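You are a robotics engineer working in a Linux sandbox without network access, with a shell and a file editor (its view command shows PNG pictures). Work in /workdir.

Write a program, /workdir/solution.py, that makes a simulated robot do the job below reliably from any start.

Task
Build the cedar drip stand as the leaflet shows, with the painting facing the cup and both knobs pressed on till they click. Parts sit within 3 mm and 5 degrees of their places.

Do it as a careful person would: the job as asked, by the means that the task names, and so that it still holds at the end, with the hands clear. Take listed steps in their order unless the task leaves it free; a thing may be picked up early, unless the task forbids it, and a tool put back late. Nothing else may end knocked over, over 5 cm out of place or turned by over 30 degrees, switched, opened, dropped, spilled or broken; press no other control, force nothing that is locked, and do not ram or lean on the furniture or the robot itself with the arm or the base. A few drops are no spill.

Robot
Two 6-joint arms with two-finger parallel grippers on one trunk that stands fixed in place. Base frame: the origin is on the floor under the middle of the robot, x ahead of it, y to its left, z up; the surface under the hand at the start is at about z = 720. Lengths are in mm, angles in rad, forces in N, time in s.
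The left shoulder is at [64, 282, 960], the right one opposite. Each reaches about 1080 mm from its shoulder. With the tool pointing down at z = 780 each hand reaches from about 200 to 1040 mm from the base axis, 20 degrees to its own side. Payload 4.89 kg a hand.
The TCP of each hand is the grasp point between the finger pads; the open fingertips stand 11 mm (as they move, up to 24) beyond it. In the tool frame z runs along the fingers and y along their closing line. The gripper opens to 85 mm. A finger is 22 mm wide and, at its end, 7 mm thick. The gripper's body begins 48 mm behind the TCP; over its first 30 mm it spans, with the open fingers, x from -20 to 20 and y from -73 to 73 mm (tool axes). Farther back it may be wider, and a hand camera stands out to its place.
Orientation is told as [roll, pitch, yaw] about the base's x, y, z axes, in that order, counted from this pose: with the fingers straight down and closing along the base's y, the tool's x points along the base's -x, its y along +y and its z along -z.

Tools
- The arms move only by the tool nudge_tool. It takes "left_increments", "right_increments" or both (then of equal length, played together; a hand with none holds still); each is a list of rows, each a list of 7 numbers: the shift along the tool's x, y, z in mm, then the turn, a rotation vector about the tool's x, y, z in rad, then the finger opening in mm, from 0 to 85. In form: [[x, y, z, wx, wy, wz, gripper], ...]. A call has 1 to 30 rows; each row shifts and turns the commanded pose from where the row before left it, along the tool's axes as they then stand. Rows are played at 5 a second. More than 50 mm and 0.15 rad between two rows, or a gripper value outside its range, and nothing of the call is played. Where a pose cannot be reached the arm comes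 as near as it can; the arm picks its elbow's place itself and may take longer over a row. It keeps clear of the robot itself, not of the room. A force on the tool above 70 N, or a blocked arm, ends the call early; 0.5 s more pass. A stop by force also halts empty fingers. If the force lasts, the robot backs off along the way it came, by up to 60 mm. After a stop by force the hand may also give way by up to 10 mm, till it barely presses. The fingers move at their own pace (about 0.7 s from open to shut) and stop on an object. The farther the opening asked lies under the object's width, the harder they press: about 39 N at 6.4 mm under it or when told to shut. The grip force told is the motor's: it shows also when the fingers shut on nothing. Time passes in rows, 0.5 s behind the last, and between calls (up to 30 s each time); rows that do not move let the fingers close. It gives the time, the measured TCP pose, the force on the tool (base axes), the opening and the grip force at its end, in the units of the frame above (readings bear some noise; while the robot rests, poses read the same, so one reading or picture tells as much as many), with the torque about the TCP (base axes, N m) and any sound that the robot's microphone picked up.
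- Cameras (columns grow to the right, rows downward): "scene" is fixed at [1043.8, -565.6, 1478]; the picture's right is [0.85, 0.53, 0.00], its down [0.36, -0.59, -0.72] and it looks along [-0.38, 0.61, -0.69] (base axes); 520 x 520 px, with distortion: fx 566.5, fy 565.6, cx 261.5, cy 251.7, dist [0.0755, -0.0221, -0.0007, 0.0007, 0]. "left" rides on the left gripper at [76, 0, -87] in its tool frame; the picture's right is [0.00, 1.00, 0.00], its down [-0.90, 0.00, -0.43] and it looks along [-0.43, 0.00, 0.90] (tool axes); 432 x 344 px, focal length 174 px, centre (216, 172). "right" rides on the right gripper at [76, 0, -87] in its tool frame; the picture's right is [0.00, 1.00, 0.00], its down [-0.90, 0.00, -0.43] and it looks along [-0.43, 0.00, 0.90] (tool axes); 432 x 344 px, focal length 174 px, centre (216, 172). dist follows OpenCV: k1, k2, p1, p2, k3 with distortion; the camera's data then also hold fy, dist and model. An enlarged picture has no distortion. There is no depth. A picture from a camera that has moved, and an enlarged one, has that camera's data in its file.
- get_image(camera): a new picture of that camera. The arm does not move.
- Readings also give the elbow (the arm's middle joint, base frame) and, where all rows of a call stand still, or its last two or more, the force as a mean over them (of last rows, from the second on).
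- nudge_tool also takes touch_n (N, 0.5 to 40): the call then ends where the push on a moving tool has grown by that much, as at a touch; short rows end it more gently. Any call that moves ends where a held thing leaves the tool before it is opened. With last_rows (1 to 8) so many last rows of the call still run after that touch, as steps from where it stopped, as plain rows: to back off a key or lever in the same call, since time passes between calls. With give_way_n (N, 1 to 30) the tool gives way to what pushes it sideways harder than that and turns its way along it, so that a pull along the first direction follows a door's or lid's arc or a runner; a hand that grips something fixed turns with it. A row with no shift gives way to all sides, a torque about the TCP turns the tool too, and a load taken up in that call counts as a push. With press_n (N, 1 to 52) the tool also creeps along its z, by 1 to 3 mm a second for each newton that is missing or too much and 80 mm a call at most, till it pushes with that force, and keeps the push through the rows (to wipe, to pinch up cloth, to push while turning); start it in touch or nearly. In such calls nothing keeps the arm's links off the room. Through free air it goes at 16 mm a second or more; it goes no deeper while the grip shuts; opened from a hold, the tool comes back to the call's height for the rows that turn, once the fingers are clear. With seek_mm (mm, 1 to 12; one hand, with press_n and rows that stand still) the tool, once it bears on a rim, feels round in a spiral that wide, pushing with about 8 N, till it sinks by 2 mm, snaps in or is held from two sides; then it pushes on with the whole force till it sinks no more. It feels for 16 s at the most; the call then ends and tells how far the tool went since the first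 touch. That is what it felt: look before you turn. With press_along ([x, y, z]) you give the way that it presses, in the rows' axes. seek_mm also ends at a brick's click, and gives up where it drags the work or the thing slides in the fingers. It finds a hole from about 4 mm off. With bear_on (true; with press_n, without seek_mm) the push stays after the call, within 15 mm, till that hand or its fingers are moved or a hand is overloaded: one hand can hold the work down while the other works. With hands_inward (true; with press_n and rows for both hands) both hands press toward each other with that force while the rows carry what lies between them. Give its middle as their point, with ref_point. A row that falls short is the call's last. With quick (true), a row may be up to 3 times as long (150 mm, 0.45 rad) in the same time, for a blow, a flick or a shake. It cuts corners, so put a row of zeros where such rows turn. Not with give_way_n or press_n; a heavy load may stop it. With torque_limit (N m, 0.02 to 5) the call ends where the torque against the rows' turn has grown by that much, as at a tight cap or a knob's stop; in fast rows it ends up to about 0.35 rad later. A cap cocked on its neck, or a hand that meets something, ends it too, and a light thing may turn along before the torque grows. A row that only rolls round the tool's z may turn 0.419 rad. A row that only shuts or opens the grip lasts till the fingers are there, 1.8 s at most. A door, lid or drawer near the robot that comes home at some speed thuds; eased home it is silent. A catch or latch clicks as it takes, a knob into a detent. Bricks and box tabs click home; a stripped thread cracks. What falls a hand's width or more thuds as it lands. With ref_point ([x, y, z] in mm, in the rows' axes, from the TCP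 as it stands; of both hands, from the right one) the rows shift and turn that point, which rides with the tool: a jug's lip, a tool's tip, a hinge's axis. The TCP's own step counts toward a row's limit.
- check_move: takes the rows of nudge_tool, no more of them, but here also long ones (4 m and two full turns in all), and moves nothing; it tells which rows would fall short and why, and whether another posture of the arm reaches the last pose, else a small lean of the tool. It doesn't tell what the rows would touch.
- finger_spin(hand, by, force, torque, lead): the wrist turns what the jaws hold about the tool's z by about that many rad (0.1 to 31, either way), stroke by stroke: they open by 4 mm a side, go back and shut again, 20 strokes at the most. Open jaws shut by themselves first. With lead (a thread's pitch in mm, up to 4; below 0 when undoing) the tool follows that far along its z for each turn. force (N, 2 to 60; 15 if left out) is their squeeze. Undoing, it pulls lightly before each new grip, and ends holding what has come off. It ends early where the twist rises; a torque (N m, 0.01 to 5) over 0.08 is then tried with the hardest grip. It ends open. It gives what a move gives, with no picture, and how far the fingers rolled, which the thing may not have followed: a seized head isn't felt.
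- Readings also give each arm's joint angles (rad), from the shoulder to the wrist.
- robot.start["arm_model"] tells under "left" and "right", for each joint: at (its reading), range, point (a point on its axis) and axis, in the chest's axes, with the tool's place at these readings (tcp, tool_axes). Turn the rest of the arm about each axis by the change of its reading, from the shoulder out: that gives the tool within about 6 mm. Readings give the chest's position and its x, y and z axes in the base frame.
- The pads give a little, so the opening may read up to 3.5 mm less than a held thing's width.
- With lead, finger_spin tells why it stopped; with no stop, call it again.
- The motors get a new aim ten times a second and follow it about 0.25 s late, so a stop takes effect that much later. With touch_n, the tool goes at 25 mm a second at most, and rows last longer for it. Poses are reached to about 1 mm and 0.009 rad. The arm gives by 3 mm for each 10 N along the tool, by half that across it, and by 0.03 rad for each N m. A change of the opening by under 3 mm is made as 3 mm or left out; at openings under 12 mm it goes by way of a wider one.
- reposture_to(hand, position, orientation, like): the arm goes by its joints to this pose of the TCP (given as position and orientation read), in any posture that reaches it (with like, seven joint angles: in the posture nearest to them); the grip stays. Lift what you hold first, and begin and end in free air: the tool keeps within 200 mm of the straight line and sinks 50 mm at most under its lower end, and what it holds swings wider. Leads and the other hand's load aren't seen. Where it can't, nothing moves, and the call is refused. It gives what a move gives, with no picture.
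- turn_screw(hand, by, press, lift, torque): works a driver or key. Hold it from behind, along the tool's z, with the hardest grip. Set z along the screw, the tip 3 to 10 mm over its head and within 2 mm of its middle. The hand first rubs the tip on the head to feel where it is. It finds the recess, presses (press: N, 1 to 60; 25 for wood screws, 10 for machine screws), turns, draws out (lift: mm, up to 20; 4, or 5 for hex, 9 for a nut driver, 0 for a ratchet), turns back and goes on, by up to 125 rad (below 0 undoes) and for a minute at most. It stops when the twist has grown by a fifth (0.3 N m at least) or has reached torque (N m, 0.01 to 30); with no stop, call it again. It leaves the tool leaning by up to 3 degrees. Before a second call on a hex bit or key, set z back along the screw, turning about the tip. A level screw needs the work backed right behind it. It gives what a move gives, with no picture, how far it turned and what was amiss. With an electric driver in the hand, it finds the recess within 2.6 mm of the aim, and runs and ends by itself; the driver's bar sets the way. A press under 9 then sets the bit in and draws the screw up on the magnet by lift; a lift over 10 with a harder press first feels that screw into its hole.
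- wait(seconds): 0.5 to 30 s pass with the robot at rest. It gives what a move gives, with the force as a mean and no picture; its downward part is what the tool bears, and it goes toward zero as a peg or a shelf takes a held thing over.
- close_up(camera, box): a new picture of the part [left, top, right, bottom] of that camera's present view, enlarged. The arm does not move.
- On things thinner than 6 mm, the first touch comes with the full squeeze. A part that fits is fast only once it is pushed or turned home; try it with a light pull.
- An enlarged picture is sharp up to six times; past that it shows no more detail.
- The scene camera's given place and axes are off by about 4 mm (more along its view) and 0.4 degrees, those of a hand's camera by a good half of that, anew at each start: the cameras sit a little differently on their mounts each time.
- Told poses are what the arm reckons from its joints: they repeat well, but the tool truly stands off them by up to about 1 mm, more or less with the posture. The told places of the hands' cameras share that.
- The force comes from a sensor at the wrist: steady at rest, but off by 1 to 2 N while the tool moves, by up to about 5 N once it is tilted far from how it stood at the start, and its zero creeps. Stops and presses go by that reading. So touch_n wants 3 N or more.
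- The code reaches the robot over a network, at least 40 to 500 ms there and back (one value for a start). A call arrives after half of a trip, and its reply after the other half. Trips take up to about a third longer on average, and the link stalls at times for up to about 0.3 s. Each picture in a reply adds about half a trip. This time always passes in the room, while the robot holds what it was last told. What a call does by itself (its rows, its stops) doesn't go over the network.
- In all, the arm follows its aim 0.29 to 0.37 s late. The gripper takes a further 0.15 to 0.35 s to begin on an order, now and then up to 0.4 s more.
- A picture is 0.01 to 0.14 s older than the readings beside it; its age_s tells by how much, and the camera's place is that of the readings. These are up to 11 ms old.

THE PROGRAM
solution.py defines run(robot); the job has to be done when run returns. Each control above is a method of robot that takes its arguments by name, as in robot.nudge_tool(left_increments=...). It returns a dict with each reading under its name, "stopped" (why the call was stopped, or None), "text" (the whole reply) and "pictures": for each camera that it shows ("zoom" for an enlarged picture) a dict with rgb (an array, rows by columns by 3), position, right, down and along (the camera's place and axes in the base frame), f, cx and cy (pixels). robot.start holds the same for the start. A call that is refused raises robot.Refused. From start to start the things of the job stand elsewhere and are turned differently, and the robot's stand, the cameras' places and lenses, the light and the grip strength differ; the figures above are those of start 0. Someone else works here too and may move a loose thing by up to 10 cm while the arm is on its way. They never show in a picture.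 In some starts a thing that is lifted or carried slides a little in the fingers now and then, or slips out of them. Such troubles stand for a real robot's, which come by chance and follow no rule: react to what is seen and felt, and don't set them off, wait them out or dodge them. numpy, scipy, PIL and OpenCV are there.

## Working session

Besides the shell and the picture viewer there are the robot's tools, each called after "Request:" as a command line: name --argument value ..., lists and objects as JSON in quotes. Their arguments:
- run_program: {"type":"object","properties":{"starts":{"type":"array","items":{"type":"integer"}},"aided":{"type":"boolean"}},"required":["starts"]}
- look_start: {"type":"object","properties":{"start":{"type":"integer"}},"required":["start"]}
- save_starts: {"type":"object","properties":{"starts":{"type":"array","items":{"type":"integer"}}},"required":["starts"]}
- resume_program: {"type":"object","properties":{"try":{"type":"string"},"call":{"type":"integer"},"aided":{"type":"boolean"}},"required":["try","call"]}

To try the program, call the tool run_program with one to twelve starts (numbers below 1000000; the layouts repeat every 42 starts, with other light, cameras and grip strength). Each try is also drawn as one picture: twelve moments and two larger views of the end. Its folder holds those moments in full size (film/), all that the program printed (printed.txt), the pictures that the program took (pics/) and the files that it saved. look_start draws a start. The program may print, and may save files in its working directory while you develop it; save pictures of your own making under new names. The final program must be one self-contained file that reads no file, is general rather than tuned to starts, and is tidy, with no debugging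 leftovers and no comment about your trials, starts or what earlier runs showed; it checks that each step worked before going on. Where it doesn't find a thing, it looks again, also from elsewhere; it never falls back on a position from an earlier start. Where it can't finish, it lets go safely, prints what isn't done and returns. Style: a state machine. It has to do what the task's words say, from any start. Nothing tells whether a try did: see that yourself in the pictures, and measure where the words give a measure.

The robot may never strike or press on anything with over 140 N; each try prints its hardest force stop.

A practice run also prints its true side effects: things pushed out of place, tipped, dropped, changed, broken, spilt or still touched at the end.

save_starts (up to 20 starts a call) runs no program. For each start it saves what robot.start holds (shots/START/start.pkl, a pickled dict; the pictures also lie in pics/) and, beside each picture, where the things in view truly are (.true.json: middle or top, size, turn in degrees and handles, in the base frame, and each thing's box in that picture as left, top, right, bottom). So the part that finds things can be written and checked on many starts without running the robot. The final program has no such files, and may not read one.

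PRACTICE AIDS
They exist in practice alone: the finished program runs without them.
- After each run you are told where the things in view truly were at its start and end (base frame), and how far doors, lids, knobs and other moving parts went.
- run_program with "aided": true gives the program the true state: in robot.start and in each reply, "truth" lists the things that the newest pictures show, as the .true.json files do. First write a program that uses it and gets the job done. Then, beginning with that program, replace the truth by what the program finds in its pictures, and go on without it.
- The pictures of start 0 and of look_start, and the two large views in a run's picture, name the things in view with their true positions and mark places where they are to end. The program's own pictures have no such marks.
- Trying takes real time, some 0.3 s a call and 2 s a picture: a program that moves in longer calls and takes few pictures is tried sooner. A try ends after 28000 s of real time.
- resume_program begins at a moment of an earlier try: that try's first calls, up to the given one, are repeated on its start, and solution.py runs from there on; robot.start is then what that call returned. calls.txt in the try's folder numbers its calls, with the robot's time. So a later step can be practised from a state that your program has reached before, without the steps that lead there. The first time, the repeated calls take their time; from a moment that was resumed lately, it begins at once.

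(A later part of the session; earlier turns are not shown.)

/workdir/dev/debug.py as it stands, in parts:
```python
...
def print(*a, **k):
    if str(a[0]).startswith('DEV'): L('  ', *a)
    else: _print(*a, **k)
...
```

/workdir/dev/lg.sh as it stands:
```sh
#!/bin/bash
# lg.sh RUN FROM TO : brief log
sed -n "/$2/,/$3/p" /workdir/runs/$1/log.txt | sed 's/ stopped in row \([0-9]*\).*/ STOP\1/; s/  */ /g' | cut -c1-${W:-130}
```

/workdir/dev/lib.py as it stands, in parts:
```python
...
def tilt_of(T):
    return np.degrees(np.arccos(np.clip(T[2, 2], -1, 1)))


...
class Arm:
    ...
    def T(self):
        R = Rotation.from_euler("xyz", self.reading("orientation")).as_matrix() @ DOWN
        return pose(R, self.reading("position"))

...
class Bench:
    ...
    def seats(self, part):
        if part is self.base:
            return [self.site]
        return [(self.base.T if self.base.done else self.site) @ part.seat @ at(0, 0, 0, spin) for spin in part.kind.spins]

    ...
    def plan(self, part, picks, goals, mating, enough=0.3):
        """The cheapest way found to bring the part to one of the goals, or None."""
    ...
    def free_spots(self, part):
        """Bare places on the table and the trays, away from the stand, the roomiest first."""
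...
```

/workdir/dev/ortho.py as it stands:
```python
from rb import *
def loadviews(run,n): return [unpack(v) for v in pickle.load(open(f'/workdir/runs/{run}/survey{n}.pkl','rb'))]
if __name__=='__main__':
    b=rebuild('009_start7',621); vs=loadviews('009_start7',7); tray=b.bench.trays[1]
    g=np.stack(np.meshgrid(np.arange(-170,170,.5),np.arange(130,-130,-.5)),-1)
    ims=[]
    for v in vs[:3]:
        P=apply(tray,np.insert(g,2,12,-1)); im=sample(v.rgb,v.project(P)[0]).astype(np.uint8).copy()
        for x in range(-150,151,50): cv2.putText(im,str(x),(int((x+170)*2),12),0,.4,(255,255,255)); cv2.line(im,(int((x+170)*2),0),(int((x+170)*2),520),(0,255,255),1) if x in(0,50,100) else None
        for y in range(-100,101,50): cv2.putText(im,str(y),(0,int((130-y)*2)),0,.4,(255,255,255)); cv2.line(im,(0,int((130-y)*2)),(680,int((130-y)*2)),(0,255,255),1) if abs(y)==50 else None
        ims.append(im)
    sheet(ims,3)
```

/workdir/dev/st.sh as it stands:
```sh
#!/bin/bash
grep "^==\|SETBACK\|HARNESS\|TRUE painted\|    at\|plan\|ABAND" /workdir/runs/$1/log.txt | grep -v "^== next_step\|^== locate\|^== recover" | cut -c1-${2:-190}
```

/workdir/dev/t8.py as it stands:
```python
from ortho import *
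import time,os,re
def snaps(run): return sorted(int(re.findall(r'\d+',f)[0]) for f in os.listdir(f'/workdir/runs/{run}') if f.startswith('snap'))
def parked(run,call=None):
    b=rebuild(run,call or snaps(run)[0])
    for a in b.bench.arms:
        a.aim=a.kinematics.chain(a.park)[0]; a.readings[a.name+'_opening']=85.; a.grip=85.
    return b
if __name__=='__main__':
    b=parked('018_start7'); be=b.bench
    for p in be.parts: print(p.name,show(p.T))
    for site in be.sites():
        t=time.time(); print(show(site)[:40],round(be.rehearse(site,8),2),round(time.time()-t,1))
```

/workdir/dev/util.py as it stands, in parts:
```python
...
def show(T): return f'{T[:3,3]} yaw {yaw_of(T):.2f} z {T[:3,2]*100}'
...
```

Request:
run_program --starts '[20,21,22,23,24,25]'

```text
start 20: the program ran to its end; ended at 1201 s after 445 calls; force stops 0; side effects: none; picture: runs/034_start20/film.png
truly, at the start (base frame, mm): cedar stand base middle [777.0, -66.0, 732.0], turned 124.0 degrees; grooved post middle [795.0, -392.0, 756.0], turned 90.0 degrees; grooved post middle [795.0, -329.0, 756.0], turned 90.0 degrees; painted panel middle [725.0, -240.0, 788.0], turned 180.0 degrees; little blue cup middle [814.0, 358.0, 749.0], turned 147.0 degrees; cedar top board middle [855.0, 180.0, 747.0], turned 90.0 degrees; new coffee sock middle [695.0, 141.0, 786.0], turned 180.0 degrees; dark knob middle [824.0, -257.0, 740.0], turned -154.0 degrees; dark knob middle [984.0, -302.0, 732.0], turned -151.0 degrees; sock board middle [785.0, 180.0, 769.0], turned 90.0 degrees; drip stand leaflet middle [534.0, -65.0, 853.0], turned 90.0 degrees; post board middle [785.0, -310.0, 735.0], turned 90.0 degrees; white collecting cup middle [485.0, -545.0, 745.0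], turned 90.0 degrees
truly, at the end (base frame, mm): cedar stand base middle [784.0, -65.0, 732.0], turned -146.0 degrees; grooved post middle [846.0, -47.0, 825.0], turned -146.0 degrees; grooved post middle [744.0, -116.0, 825.0], turned 33.0 degrees; painted panel middle [795.0, -81.0, 800.0], turned -147.0 degrees; little blue cup middle [771.0, -45.0, 769.0], turned 76.0 degrees; cedar top board middle [784.0, -65.0, 907.0], turned -146.0 degrees; new coffee sock middle [756.0, -23.0, 882.0], turned -146.0 degrees; dark knob middle [846.0, -47.0, 930.0], turned -93.0 degrees; dark knob middle [744.0, -116.0, 930.0], turned 47.0 degrees
truly, parts that move: corn mill crank turns from 0 (shut) to 360 (open) degrees: -0 at the start, -0 to -0 on the way, -0 at the end
setback with the base: the left arm was stopped on its way: stopped in row 7 (left hand): the held thing left the tool; the commanded pose is now the measured one
setback with the second knob: the left arm finds no free way
the drip stand is built

start 21: the program ran to its end; ended at 1241 s after 403 calls; force stops 0; side effects: none; picture: runs/034_start21/film.png
truly, at the start (base frame, mm): cedar stand base middle [782.0, -83.0, 732.0], turned 84.0 degrees; grooved post middle [760.0, -403.0, 756.0], turned 89.0 degrees; grooved post middle [761.0, -340.0, 756.0], turned 89.0 degrees; painted panel middle [693.0, -250.0, 788.0], turned 179.0 degrees; little blue cup middle [779.0, 314.0, 753.0], turned 72.0 degrees; cedar top board middle [833.0, 167.0, 747.0], turned 89.0 degrees; new coffee sock middle [672.0, 132.0, 786.0], turned 179.0 degrees; dark knob middle [808.0, -253.0, 744.0], turned 89.0 degrees; dark knob middle [723.0, -484.0, 732.0], turned -82.0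 degrees; sock board middle [764.0, 169.0, 769.0], turned 89.0 degrees; post board middle [751.0, -321.0, 735.0], turned 89.0 degrees; drip stand leaflet middle [506.0, -70.0, 853.0], turned 89.0 degrees; white collecting cup middle [435.0, -545.0, 745.0], turned 90.0 degrees; corn mill crank middle [940.0, 629.0, 905.0], turned to -0.0 degrees (shut 0.0, open 360.0)
truly, at the end (base frame, mm): cedar stand base middle [729.0, -75.0, 732.0], turned -137.0 degrees; grooved post middle [788.0, -48.0, 824.0], turned -137.0 degrees; grooved post middle [697.0, -131.0, 824.0], turned 42.0 degrees; painted panel middle [743.0, -89.0, 800.0], turned -137.0 degrees; little blue cup middle [713.0, -57.0, 769.0], turned 55.0 degrees; cedar top board middle [729.0, -75.0, 907.0], turned -137.0 degrees; new coffee sock middle [696.0, -37.0, 882.0], turned -137.0 degrees; dark knob middle [697.0, -131.0, 930.0], turned 117.0 degrees; dark knob middle [788.0, -48.0, 930.0], turned -39.0 degrees
truly, parts that move: corn mill crank turns from 0 (shut) to 360 (open) degrees: -0 at the start, -0 to -0 on the way, -0 at the end; mailer right outer wall turns from 90 (shut) to 0 (open) degrees: 0 at the start, 0 to 0 on the way, 0 at the end
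setback with the second post: the left arm finds no free way
the drip stand is built

start 22: the program ran to its end; ended at 1129 s after 407 calls; force stops 0; side effects: none; picture: runs/034_start22/film.png
truly, at the start (base frame, mm): cedar stand base middle [759.0, -63.0, 732.0], turned 103.0 degrees; grooved post middle [696.0, -392.0, 756.0], turned 90.0 degrees; grooved post middle [696.0, -329.0, 756.0], turned 90.0 degrees; painted panel middle [625.0, -240.0, 788.0], turned 180.0 degrees; little blue cup middle [611.0, 4.0, 749.0], turned -98.0 degrees; cedar top board middle [755.0, 180.0, 747.0], turned 90.0 degrees; new coffee sock middle [595.0, 141.0, 786.0], turned -180.0 degrees; dark knob middle [721.0, -207.0, 740.0], turned -86.0 degrees; dark knob middle [593.0, -125.0, 732.0], turned 161.0 degrees; sock board middle [685.0, 180.0, 769.0], turned 90.0 degrees; post board middle [685.0, -310.0, 735.0], turned 90.0 degrees; drip stand leaflet middle [434.0, -65.0, 853.0], turned 90.0 degrees; white collecting cup middle [385.0, -545.0, 745.0], turned 90.0 degrees
truly, at the end (base frame, mm): cedar stand base middle [655.0, -66.0, 732.0], turned -134.0 degrees; grooved post middle [713.0, -35.0, 824.0], turned -134.0 degrees; grooved post middle [626.0, -124.0, 824.0], turned 45.0 degrees; painted panel middle [670.0, -80.0, 800.0], turned -134.0 degrees; little blue cup middle [638.0, -48.0, 769.0], turned 171.0 degrees; cedar top board middle [655.0, -66.0, 907.0], turned -134.0 degrees; new coffee sock middle [619.0, -32.0, 881.0], turned -134.0 degrees; dark knob middle [626.0, -124.0, 930.0], turned -52.0 degrees; dark knob middle [713.0, -35.0, 930.0], turned -143.0 degrees
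truly, parts that move: corn mill crank turns from 0 (shut) to 360 (open) degrees: -0 at the start, -0 to -0 on the way, -0 at the end
setback with the cup: the right arm finds no free way
the drip stand is built

start 23: the program ran to its end; ended at 1251 s after 460 calls; force stops 0; side effects: none; picture: runs/034_start23/film.png
truly, at the start (base frame, mm): cedar stand base middle [845.0, -132.0, 732.0], turned 91.0 degrees; grooved post middle [782.0, -461.0, 756.0], turned 90.0 degrees; grooved post middle [782.0, -398.0, 756.0], turned 90.0 degrees; painted panel middle [712.0, -309.0, 788.0], turned 180.0 degrees; little blue cup middle [720.0, 224.0, 757.0], turned 144.0 degrees; cedar top board middle [845.0, 111.0, 747.0], turned 90.0 degrees; new coffee sock middle [684.0, 73.0, 786.0], turned 180.0 degrees; dark knob middle [839.0, -341.0, 740.0], turned 103.0 degrees; dark knob middle [710.0, -264.0, 740.0], turned -170.0 degrees; drip stand leaflet middle [522.0, -132.0, 853.0], turned 90.0 degrees; sock board middle [775.0, 111.0, 769.0], turned 90.0 degrees; post board middle [772.0, -379.0, 735.0], turned 90.0 degrees; white collecting cup middle [485.0, -595.0, 745.0], turned 90.0 degrees
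truly, at the end (base frame, mm): cedar stand base middle [721.0, -134.0, 732.0], turned 178.0 degrees; grooved post middle [782.0, -156.0, 825.0], turned 179.0 degrees; grooved post middle [658.0, -152.0, 825.0], turned -2.0 degrees; painted panel middle [720.0, -155.0, 800.0], turned 178.0 degrees; little blue cup middle [722.0, -109.0, 769.0], turned -128.0 degrees; cedar top board middle [721.0, -134.0, 907.0], turned 178.0 degrees; new coffee sock middle [723.0, -86.0, 882.0], turned 178.0 degrees; dark knob middle [782.0, -156.0, 930.0], turned 126.0 degrees; dark knob middle [658.0, -152.0, 930.0], turned 88.0 degrees
truly, parts that move: corn mill crank turns from 0 (shut) to 360 (open) degrees: -0 at the start, -0 to -0 on the way, -0 at the end
the drip stand is built

start 24: the program ran to its end; ended at 1181 s after 391 calls; force stops 0; side effects: none; picture: runs/034_start24/film.png
truly, at the start (base frame, mm): cedar stand base middle [795.0, -13.0, 732.0], turned 77.0 degrees; grooved post middle [800.0, -338.0, 756.0], turned 91.0 degrees; grooved post middle [799.0, -275.0, 756.0], turned 91.0 degrees; painted panel middle [727.0, -187.0, 788.0], turned -179.0 degrees; little blue cup middle [705.0, 350.0, 757.0], turned 76.0 degrees; cedar top board middle [849.0, 235.0, 747.0], turned 91.0 degrees; new coffee sock middle [690.0, 193.0, 786.0], turned -179.0 degrees; dark knob middle [841.0, -215.0, 740.0], turned 122.0 degrees; dark knob middle [924.0, 8.0, 732.0], turned 4.0 degrees; drip stand leaflet middle [532.0, -16.0, 853.0], turned 91.0 degrees; post board middle [788.0, -256.0, 735.0], turned 91.0 degrees; sock board middle [779.0, 234.0, 769.0], turned 91.0 degrees; white collecting cup middle [485.0, -495.0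, 745.0], turned 90.0 degrees
truly, at the end (base frame, mm): cedar stand base middle [753.0, -10.0, 732.0], turned -150.0 degrees; grooved post middle [817.0, 3.0, 825.0], turned -150.0 degrees; grooved post middle [710.0, -59.0, 825.0], turned 29.0 degrees; painted panel middle [764.0, -28.0, 800.0], turned -150.0 degrees; little blue cup middle [742.0, 11.0, 769.0], turned -163.0 degrees; cedar top board middle [754.0, -11.0, 907.0], turned -150.0 degrees; new coffee sock middle [729.0, 32.0, 882.0], turned -150.0 degrees; dark knob middle [817.0, 3.0, 930.0], turned -173.0 degrees; dark knob middle [710.0, -59.0, 930.0], turned -97.0 degrees
truly, parts that move: corn mill crank turns from 0 (shut) to 360 (open) degrees: -0 at the start, -0 to -0 on the way, -0 at the end
setback with the base: it is no longer where it was
the drip stand is built

start 25: the program ran to its end; ended at 1386 s after 452 calls; force stops 0; side effects: none; picture: runs/034_start25/film.png
truly, at the start (base frame, mm): cedar stand base middle [813.0, 94.0, 732.0], turned -12.0 degrees; grooved post middle [845.0, -242.0, 756.0], turned 90.0 degrees; grooved post middle [845.0, -179.0, 756.0], turned 90.0 degrees; painted panel middle [775.0, -90.0, 788.0], turned 180.0 degrees; little blue cup middle [602.0, 383.0, 749.0], turned 139.0 degrees; cedar top board middle [905.0, 330.0, 747.0], turned 90.0 degrees; new coffee sock middle [745.0, 291.0, 786.0], turned 180.0 degrees; dark knob middle [816.0, -54.0, 740.0], turned 61.0 degrees; dark knob middle [1000.0, 14.0, 732.0], turned -9.0 degrees; sock board middle [835.0, 330.0, 769.0], turned 90.0 degrees; drip stand leaflet middle [583.0, 92.0, 853.0], turned 90.0 degrees; white collecting cup middle [535.0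, -395.0, 745.0], turned 90.0 degrees; post board middle [835.0, -160.0, 735.0], turned 90.0 degrees
truly, at the end (base frame, mm): cedar stand base middle [792.0, 85.0, 732.0], turned -171.0 degrees; grooved post middle [734.0, 55.0, 825.0], turned 9.0 degrees; grooved post middle [857.0, 75.0, 825.0], turned -171.0 degrees; painted panel middle [795.0, 65.0, 800.0], turned -171.0 degrees; little blue cup middle [789.0, 108.0, 769.0], turned -122.0 degrees; cedar top board middle [792.0, 85.0, 907.0], turned -171.0 degrees; new coffee sock middle [745.0, 291.0, 786.0], turned 180.0 degrees; dark knob middle [816.0, -54.0, 740.0], turned 61.0 degrees; dark knob middle [1000.0, 14.0, 732.0], turned -9.0 degrees
setback with the first knob: no grasp is found for it
setback with the first knob: no grasp is found for it
setback with the first knob: no grasp is found for it
setback with the first knob: no grasp is found for it
setback with the first knob: no grasp is found for it
setback with the first knob: no grasp is found for it
setback with the first knob: no grasp is found for it
setback with the first knob: no grasp is found for it
setback with the first knob: no grasp is found for it
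not done: first knob, second knob, sock
```

```bash
cd /workdir/dev && sed -n '/== start/,/site/p' ../runs/034_start25/log.txt | tail -11; ./st.sh 034_start25 170 | tail -22; for s in 20 21 22; do echo "--- $s"; grep -B7 -A1 "SETBACK" ../runs/034_start$s/log.txt | cut -c1-170; done
```

```text
  24 t=48.3 nudge r n=20  p=[ 450.3 -525.5 1189.3] F=[ 0.1  0.1 -0.3] o=85.3  
    base [813.6  94.6 740.6] yaw -11.9 z [-0.01 -0.01  1.  ]
    first post [ 929.7 -241.1  758.1] yaw 89.9 z [-1.  0. -0.]
    second post [ 929.6 -178.1  757.9] yaw -89.8 z [-1.   -0.   -0.01]
    panel [774.9 -87.5 729.6] yaw -179.9 z [ 0.   -0.02  1.  ]
    cup [604. 384. 721.] yaw 0.0 z [0. 0. 1.]
    top board [906.2 329.3 740.3] yaw 90.0 z [ 0. -0.  1.]
    first knob [1000.    12.   716.8] yaw 0.0 z [0. 0. 1.]
    second knob [820.  -56.  716.8] yaw 0.0 z [0. 0. 1.]
    sock [745.9 264.5 820.1] yaw -179.9 z [0.04 0.02 1.  ]
    site [791.4  84.6 740. ] yaw -170.9 z [0. 0. 1.]
    at [998.3  -0.9 731.3] yaw 174.7 z [0.09 0.99 0.06]
== choose_way [first knob] call 317 cpu 274
!! SETBACK no grasp is found for it
    at [997.6  -2.3 730.4] yaw 174.3 z [0.1  0.99 0.06]
== choose_way [first knob] call 340 cpu 286
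!! SETBACK no grasp is found for it
    at [998.8  -1.8 729.4] yaw 174.3 z [0.1  0.99 0.05]
== choose_way [first knob] call 364 cpu 298
!! SETBACK no grasp is found for it
    at [998.   -2.2 731.2] yaw 173.8 z [0.11 0.99 0.05]
== choose_way [first knob] call 385 cpu 308
!! SETBACK no grasp is found for it
    at [998.8  -0.2 730.8] yaw 174.7 z [0.09 0.99 0.06]
== choose_way [first knob] call 407 cpu 320
!! SETBACK no grasp is found for it
    at [998.4  -0.8 731.9] yaw 174.7 z [0.09 0.99 0.06]
== choose_way [first knob] call 430 cpu 332
!! SETBACK no grasp is found for it
    at [998.3  -1.  732.4] yaw 174.3 z [0.1  0.99 0.06]
== choose_way [first knob] call 450 cpu 344
!! SETBACK no grasp is found for it
== give_up [first knob] call 450 cpu 346
--- 20
  35 t=111.4 nudge l n=1  p=[797.6 -52.5 759. ] F=[-0.8  0.4  0.3] o=58.8  
== lift [base] call 35 cpu 81
  36 t=112.4 nudge l n=1  p=[797.3 -52.3 763. ] F=[-0.2  0.3 -3.5] o=58.8  
   fit#4 base views 1 share 0.91 n 214 moved [0.92 0.23 0.06] [-0.27 -0.33  0.08] 0.0s
   fit#5 base views 1 share 0.92 n 214 moved [0.92 0.24 0.06] [-0.27 -0.34  0.09] 0.2s
== carry [base] call 37 cpu 81
  38 t=115.8 nudge l n=30  p=[769.6 -39.7 937.8] F=[ 0.2  0.1 -0.5] o=49.6 stopped in row 7 (left hand): the held thing left the tool; the commanded pose is now the measu
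!! SETBACK the left arm was stopped on its way: stopped in row 7 (left hand): the held thing left the tool; the commanded pose is now the measured one
== recover [base] call 38 cpu 82
--
  354 t=956.9 nudge r n=1  p=[ 729.8 -181.3  968. ] F=[ 0.4 -1.7  0.4] o=0.0  
  355 t=961.6 nudge r n=19  p=[ 744.8 -116.9 1001.3] F=[ 0.9 -0.4  0.5] o=0.0  
  356 t=965.3 nudge r n=16 {'touch_n': 4.0} p=[ 744.7 -117.1  971.7] F=[0.  0.  0.8] o=0.0 stopped in row 15 (right hand): the force on the tool changed by as much as was
  357 t=968.1 nudge r n=10 {'press_n': 20.0} p=[ 745.2 -116.5  970.3] F=[-1.3 -0.1 21.1] o=0.0  {'heard': 'snap'}
   DEV pressed 20.0 [ 0.4 -0.1 -1.6] True
  358 t=969.6 nudge r n=3  p=[ 744.8 -117.1  990.8] F=[ 0.1 -0.3 -0.3] o=0.0  
== check [second knob] call 358 cpu 225
!! SETBACK the left arm finds no free way
== recover [second knob] call 359 cpu 237
--- 21
   fit#34 stand views 1 share 0.64 n 797 moved [-0.97 -0.56 -0.2 ] [ 0.14  0.03 -0.07] 0.1s
   fit#35 post views 2 share 0.55 n 857 moved [0.03 0.13 0.05] [-0.16  0.03 -0.21] 0.1s
   fit#36 post views 2 share 0.57 n 667 moved [-1.51  0.68  0.68] [ 0.67 -0.44  0.26] 0.1s
   fit#37 post views 2 share 0.57 n 667 moved [-1.48  0.7   0.68] [ 0.68 -0.44  0.42] 0.6s
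   fit#38 post views 2 share 0.57 n 667 moved [-1.51  0.68  0.68] [ 0.68 -0.45  0.41] 2.8s
  105 t=345.8 nudge r n=1  p=[780.2 -40.2 908.5] F=[-0.6 -1.3  0.4] o=23.9  
  106 t=348.5 nudge r n=7 {'touch_n': 5.0} p=[780.7 -40.5 881.6] F=[-0.2 -1.3  0.9] o=23.9  
!! SETBACK the left arm finds no free way
== recover [second post] call 107 cpu 101
--- 22
   fit#78 stand views 1 share 0.70 n 628 moved [-0.78  1.19 -0.1 ] [-0.06  0.05 -0.19] 0.1s
   fit#79 panel views 2 share 0.81 n 585 moved [ 0.09 -0.47 -0.03] [-0.09 -0.26 -0.73] 0.1s
   DEV sits panel 0.20 0.81 [ 0.4 -0.6 -0. ]
   fit#80 post views 2 share 0.58 n 559 moved [ 0.13  0.11 -0.38] [-0.24 -0.01  0.02] 0.1s
   fit#81 post views 2 share 0.68 n 538 moved [ 0.04 -0.01  0.16] [ 0.04 -0.02  0.16] 0.1s
== next_step [panel] call 190 cpu 225
== locate [cup] call 190 cpu 225
!! SETBACK the right arm finds no free way
== recover [cup] call 190 cpu 227
```

View /workdir/runs/034_start25/film.png

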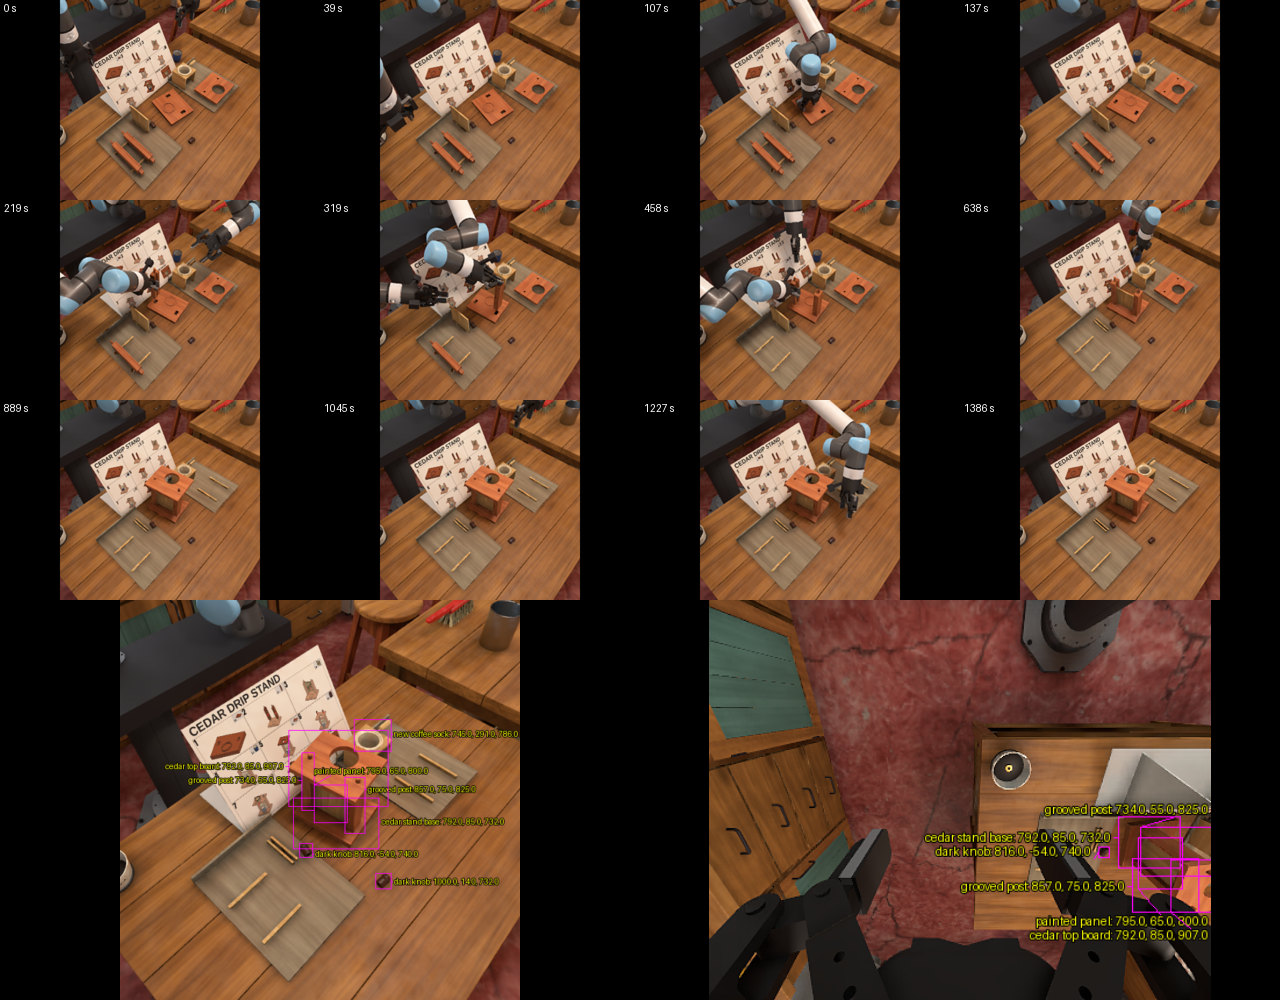

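```bash
cd /workdir/dev && W=200 ./lg.sh 034_start20 "== choose_way .base" "== next_step .base. call [6-9]" | grep -v "nudge r\|n=[12][0-9] " | head -50; cat > s9.py <<'E'
from t8 import *
r='034_start25'; c=[s for s in snaps(r) if s>317][0]
b=parked(r,c); be=b.bench; part=next(p for p in be.parts if p.name=='first knob'); print(show(part.T), show(be.base.T))
picks=list(be.picks(part,part.T)); print(len(picks))
for arm,g,c in sorted(picks,key=lambda p:p[2])[:8]: print('     ',arm.name,round(c,2),g.T[:3,3],g.T[:3,2],(part.T@g.T)[:3,2])
print(np.array(be.free_spots(part)).round().tolist())
for p in be.parts[6:8]:
    fin=[(a.name,round(tilt_of(g.T))) for a in be.arms for g in part.kind.grasps[::3] if be.plan(p,[(a,g,0.)],be.seats(p),True)]
    import collections; print(p.name,be.seats(p)[0][:3,3],collections.Counter(fin))
E
python s9.py
```

```text
== choose_way [base] call 28 cpu 80
 plan left cost 0.00 final True mating False grasp [ 0. -24. 20.] z [-0. -0. -1.] x [-1. 0. 0.] goal [782.9 -65.1 740. ] yaw -145.9 z [0. 0. 1.]
== grasp [base] call 28 cpu 80
 30 t=94.5 nudge l n=1 p=[ 450.4 525.4 1189.8] F=[-0.3 0.4 -0.6] o=72.4 
 fit#3 base views 1 share 0.95 n 312 moved [ 0.39 1.1 -0.79] [-0.18 -0.34 0.23] 0.0s
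 34 t=109.0 nudge l n=1 p=[797.7 -52.4 758.6] F=[-0.5 0.7 -0.2] o=72.4 
 35 t=111.4 nudge l n=1 p=[797.6 -52.5 759. ] F=[-0.8 0.4 0.3] o=58.8 
== lift [base] call 35 cpu 81
 36 t=112.4 nudge l n=1 p=[797.3 -52.3 763. ] F=[-0.2 0.3 -3.5] o=58.8 
 fit#4 base views 1 share 0.91 n 214 moved [0.92 0.23 0.06] [-0.27 -0.33 0.08] 0.0s
 fit#5 base views 1 share 0.92 n 214 moved [0.92 0.24 0.06] [-0.27 -0.34 0.09] 0.2s
== carry [base] call 37 cpu 81
 38 t=115.8 nudge l n=30 p=[769.6 -39.7 937.8] F=[ 0.2 0.1 -0.5] o=49.6 STOP7
!! SETBACK the left arm was stopped on its way: STOP7
== recover [base] call 38 cpu 82
 40 t=123.7 nudge l n=1 p=[ 452.4 526. 1190.5] F=[ 0.4 0.5 -0.2] o=85.3 
 42 t=127.0 nudge l n=7 p=[ 549.2 435.4 1075.8] F=[-0.3 0.8 -0.1] o=85.3 
 46 t=133.9 nudge l n=8 p=[ 718.2 75.2 1074.6] F=[-0.4 0.6 -0.4] o=85.3 
== next_step [base] call 55 cpu 86
== locate [base] call 55 cpu 86
 fit#6 base views 2 share 0.86 n 860 moved [-0.2 0.58 1.38] [ 0.16 -0.07 -0.09] 0.4s
 fit#7 base views 2 share 0.86 n 860 moved [-0.2 0.58 1.38] [ 0.16 -0.07 -0.09] 0.8s
 at [743. -57.3 739.8] yaw 130.2 z [0. 0.01 1. ]
== choose_way [base] call 59 cpu 106
 plan left cost 0.00 final True mating False grasp [ 0. -24. 20.] z [-0. -0. -1.] x [-1. 0. 0.] goal [782.9 -65.1 740. ] yaw -145.9 z [0. 0. 1.]
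== grasp [base] call 59 cpu 106
 61 t=196.3 nudge l n=1 p=[ 450. 524.8 1189.3] F=[ 0.2 0.4 -0.3] o=72.4 
 fit#8 base views 1 share 0.96 n 312 moved [ 0.55 0.19 -0.33] [-0.35 -0.53 0.24] 0.0s
 65 t=210.7 nudge l n=1 p=[761.9 -41.4 759. ] F=[ 0.2 0.7 -0.3] o=72.4 
 66 t=212.8 nudge l n=1 p=[761.6 -41.5 759.1] F=[-0.7 0.9 0.4] o=58.8 
== lift [base] call 66 cpu 107
 67 t=214.0 nudge l n=1 p=[761.3 -41.5 765.1] F=[ 0. 0.6 -3.1] o=58.8 
 fit#9 base views 1 share 0.93 n 215 moved [0.51 0.27 0.08] [-0.28 -0.11 0.22] 0.0s
 fit#10 base views 1 share 0.93 n 215 moved [0.51 0.27 0.09] [-0.27 -0.13 0.22] 0.3s
== carry [base] call 68 cpu 107
 69 t=222.1 nudge l n=30 p=[738.5 -31.5 932. ] F=[ 0.3 0. -2.8] o=58.8 
== set_down [base] call 70 cpu 108
 fit#11 base views 1 share 0.93 n 214 moved [-0.01 -0.09 0.15] [-0.01 -0.07 -0.03] 0.1s
 fit#12 base views 1 share 0.93 n 214 moved [-0.01 -0.09 0.16] [-0.01 -0.07 -0.04] 0.3s
 72 t=229.6 nudge l n=1 {'touch_n': 5.0} p=[770.2 -45.1 766.9] F=[ 0. 0.2 -3.1] o=58.8 
 73 t=231.5 nudge l n=5 {'touch_n': 4.0} p=[770. -44.9 759. ] F=[ 0.2 0.5 -2.2] o=58.8 STOP5
== release [base] call 73 cpu 108
 74 t=233.0 nudge l n=1 p=[770. -45. 759.1] F=[ 0.1 0.1 -0.2] o=72.8 
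 75 t=234.9 nudge l n=5 p=[769.3 -44.6 814.2] F=[ 0.5 -0.1 0.2] o=72.8 
== check [base] call 75 cpu 108
 fit#13 base views 2 share 0.92 n 909 moved [-0.89 -0.17 0.5 ] [-0.03 -0.06 -0.22] 0.4s
 fit#14 base views 2 share 0.92 n 909 moved [-0.89 -0.17 0.5 ] [-0.03 -0.06 -0.22] 0.7s
== next_step [base] call 80 cpu 111
[998.33  -0.93 731.31] yaw 174.72 z [ 9.18 99.41  5.71] [792.59  86.21 740.  ] yaw -171.23 z [  0.   0. 100.]
0
[[564.0, 512.0, 720.0], [564.0, -232.0, 720.0], [660.0, 512.0, 720.0], [636.0, -328.0, 720.0], [732.0, -328.0, 720.0], [756.0, 512.0, 720.0], [732.0, -232.0, 728.0], [756.0, 392.0, 728.0], [756.0, -136.0, 728.0], [1044.0, 80.0, 720.0], [828.0, -328.0, 720.0], [852.0, 512.0, 720.0], [852.0, 320.0, 728.0], [1116.0, -280.0, 720.0]]
first knob [856.91  75.89 914.  ] Counter({('left', 155): 64, ('left', 118): 64, ('left', 130): 64, ('right', 155): 64, ('right', 118): 64, ('right', 130): 64, ('left', 105): 48, ('right', 105): 48, ('left', 180): 32})
second knob [734.36  57.   914.  ] Counter({('left', 180): 64, ('left', 155): 64, ('left', 118): 64, ('left', 130): 64, ('left', 105): 64, ('right', 180): 64, ('right', 155): 64, ('right', 118): 64, ('right', 130): 64, ('right', 105): 64})
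```

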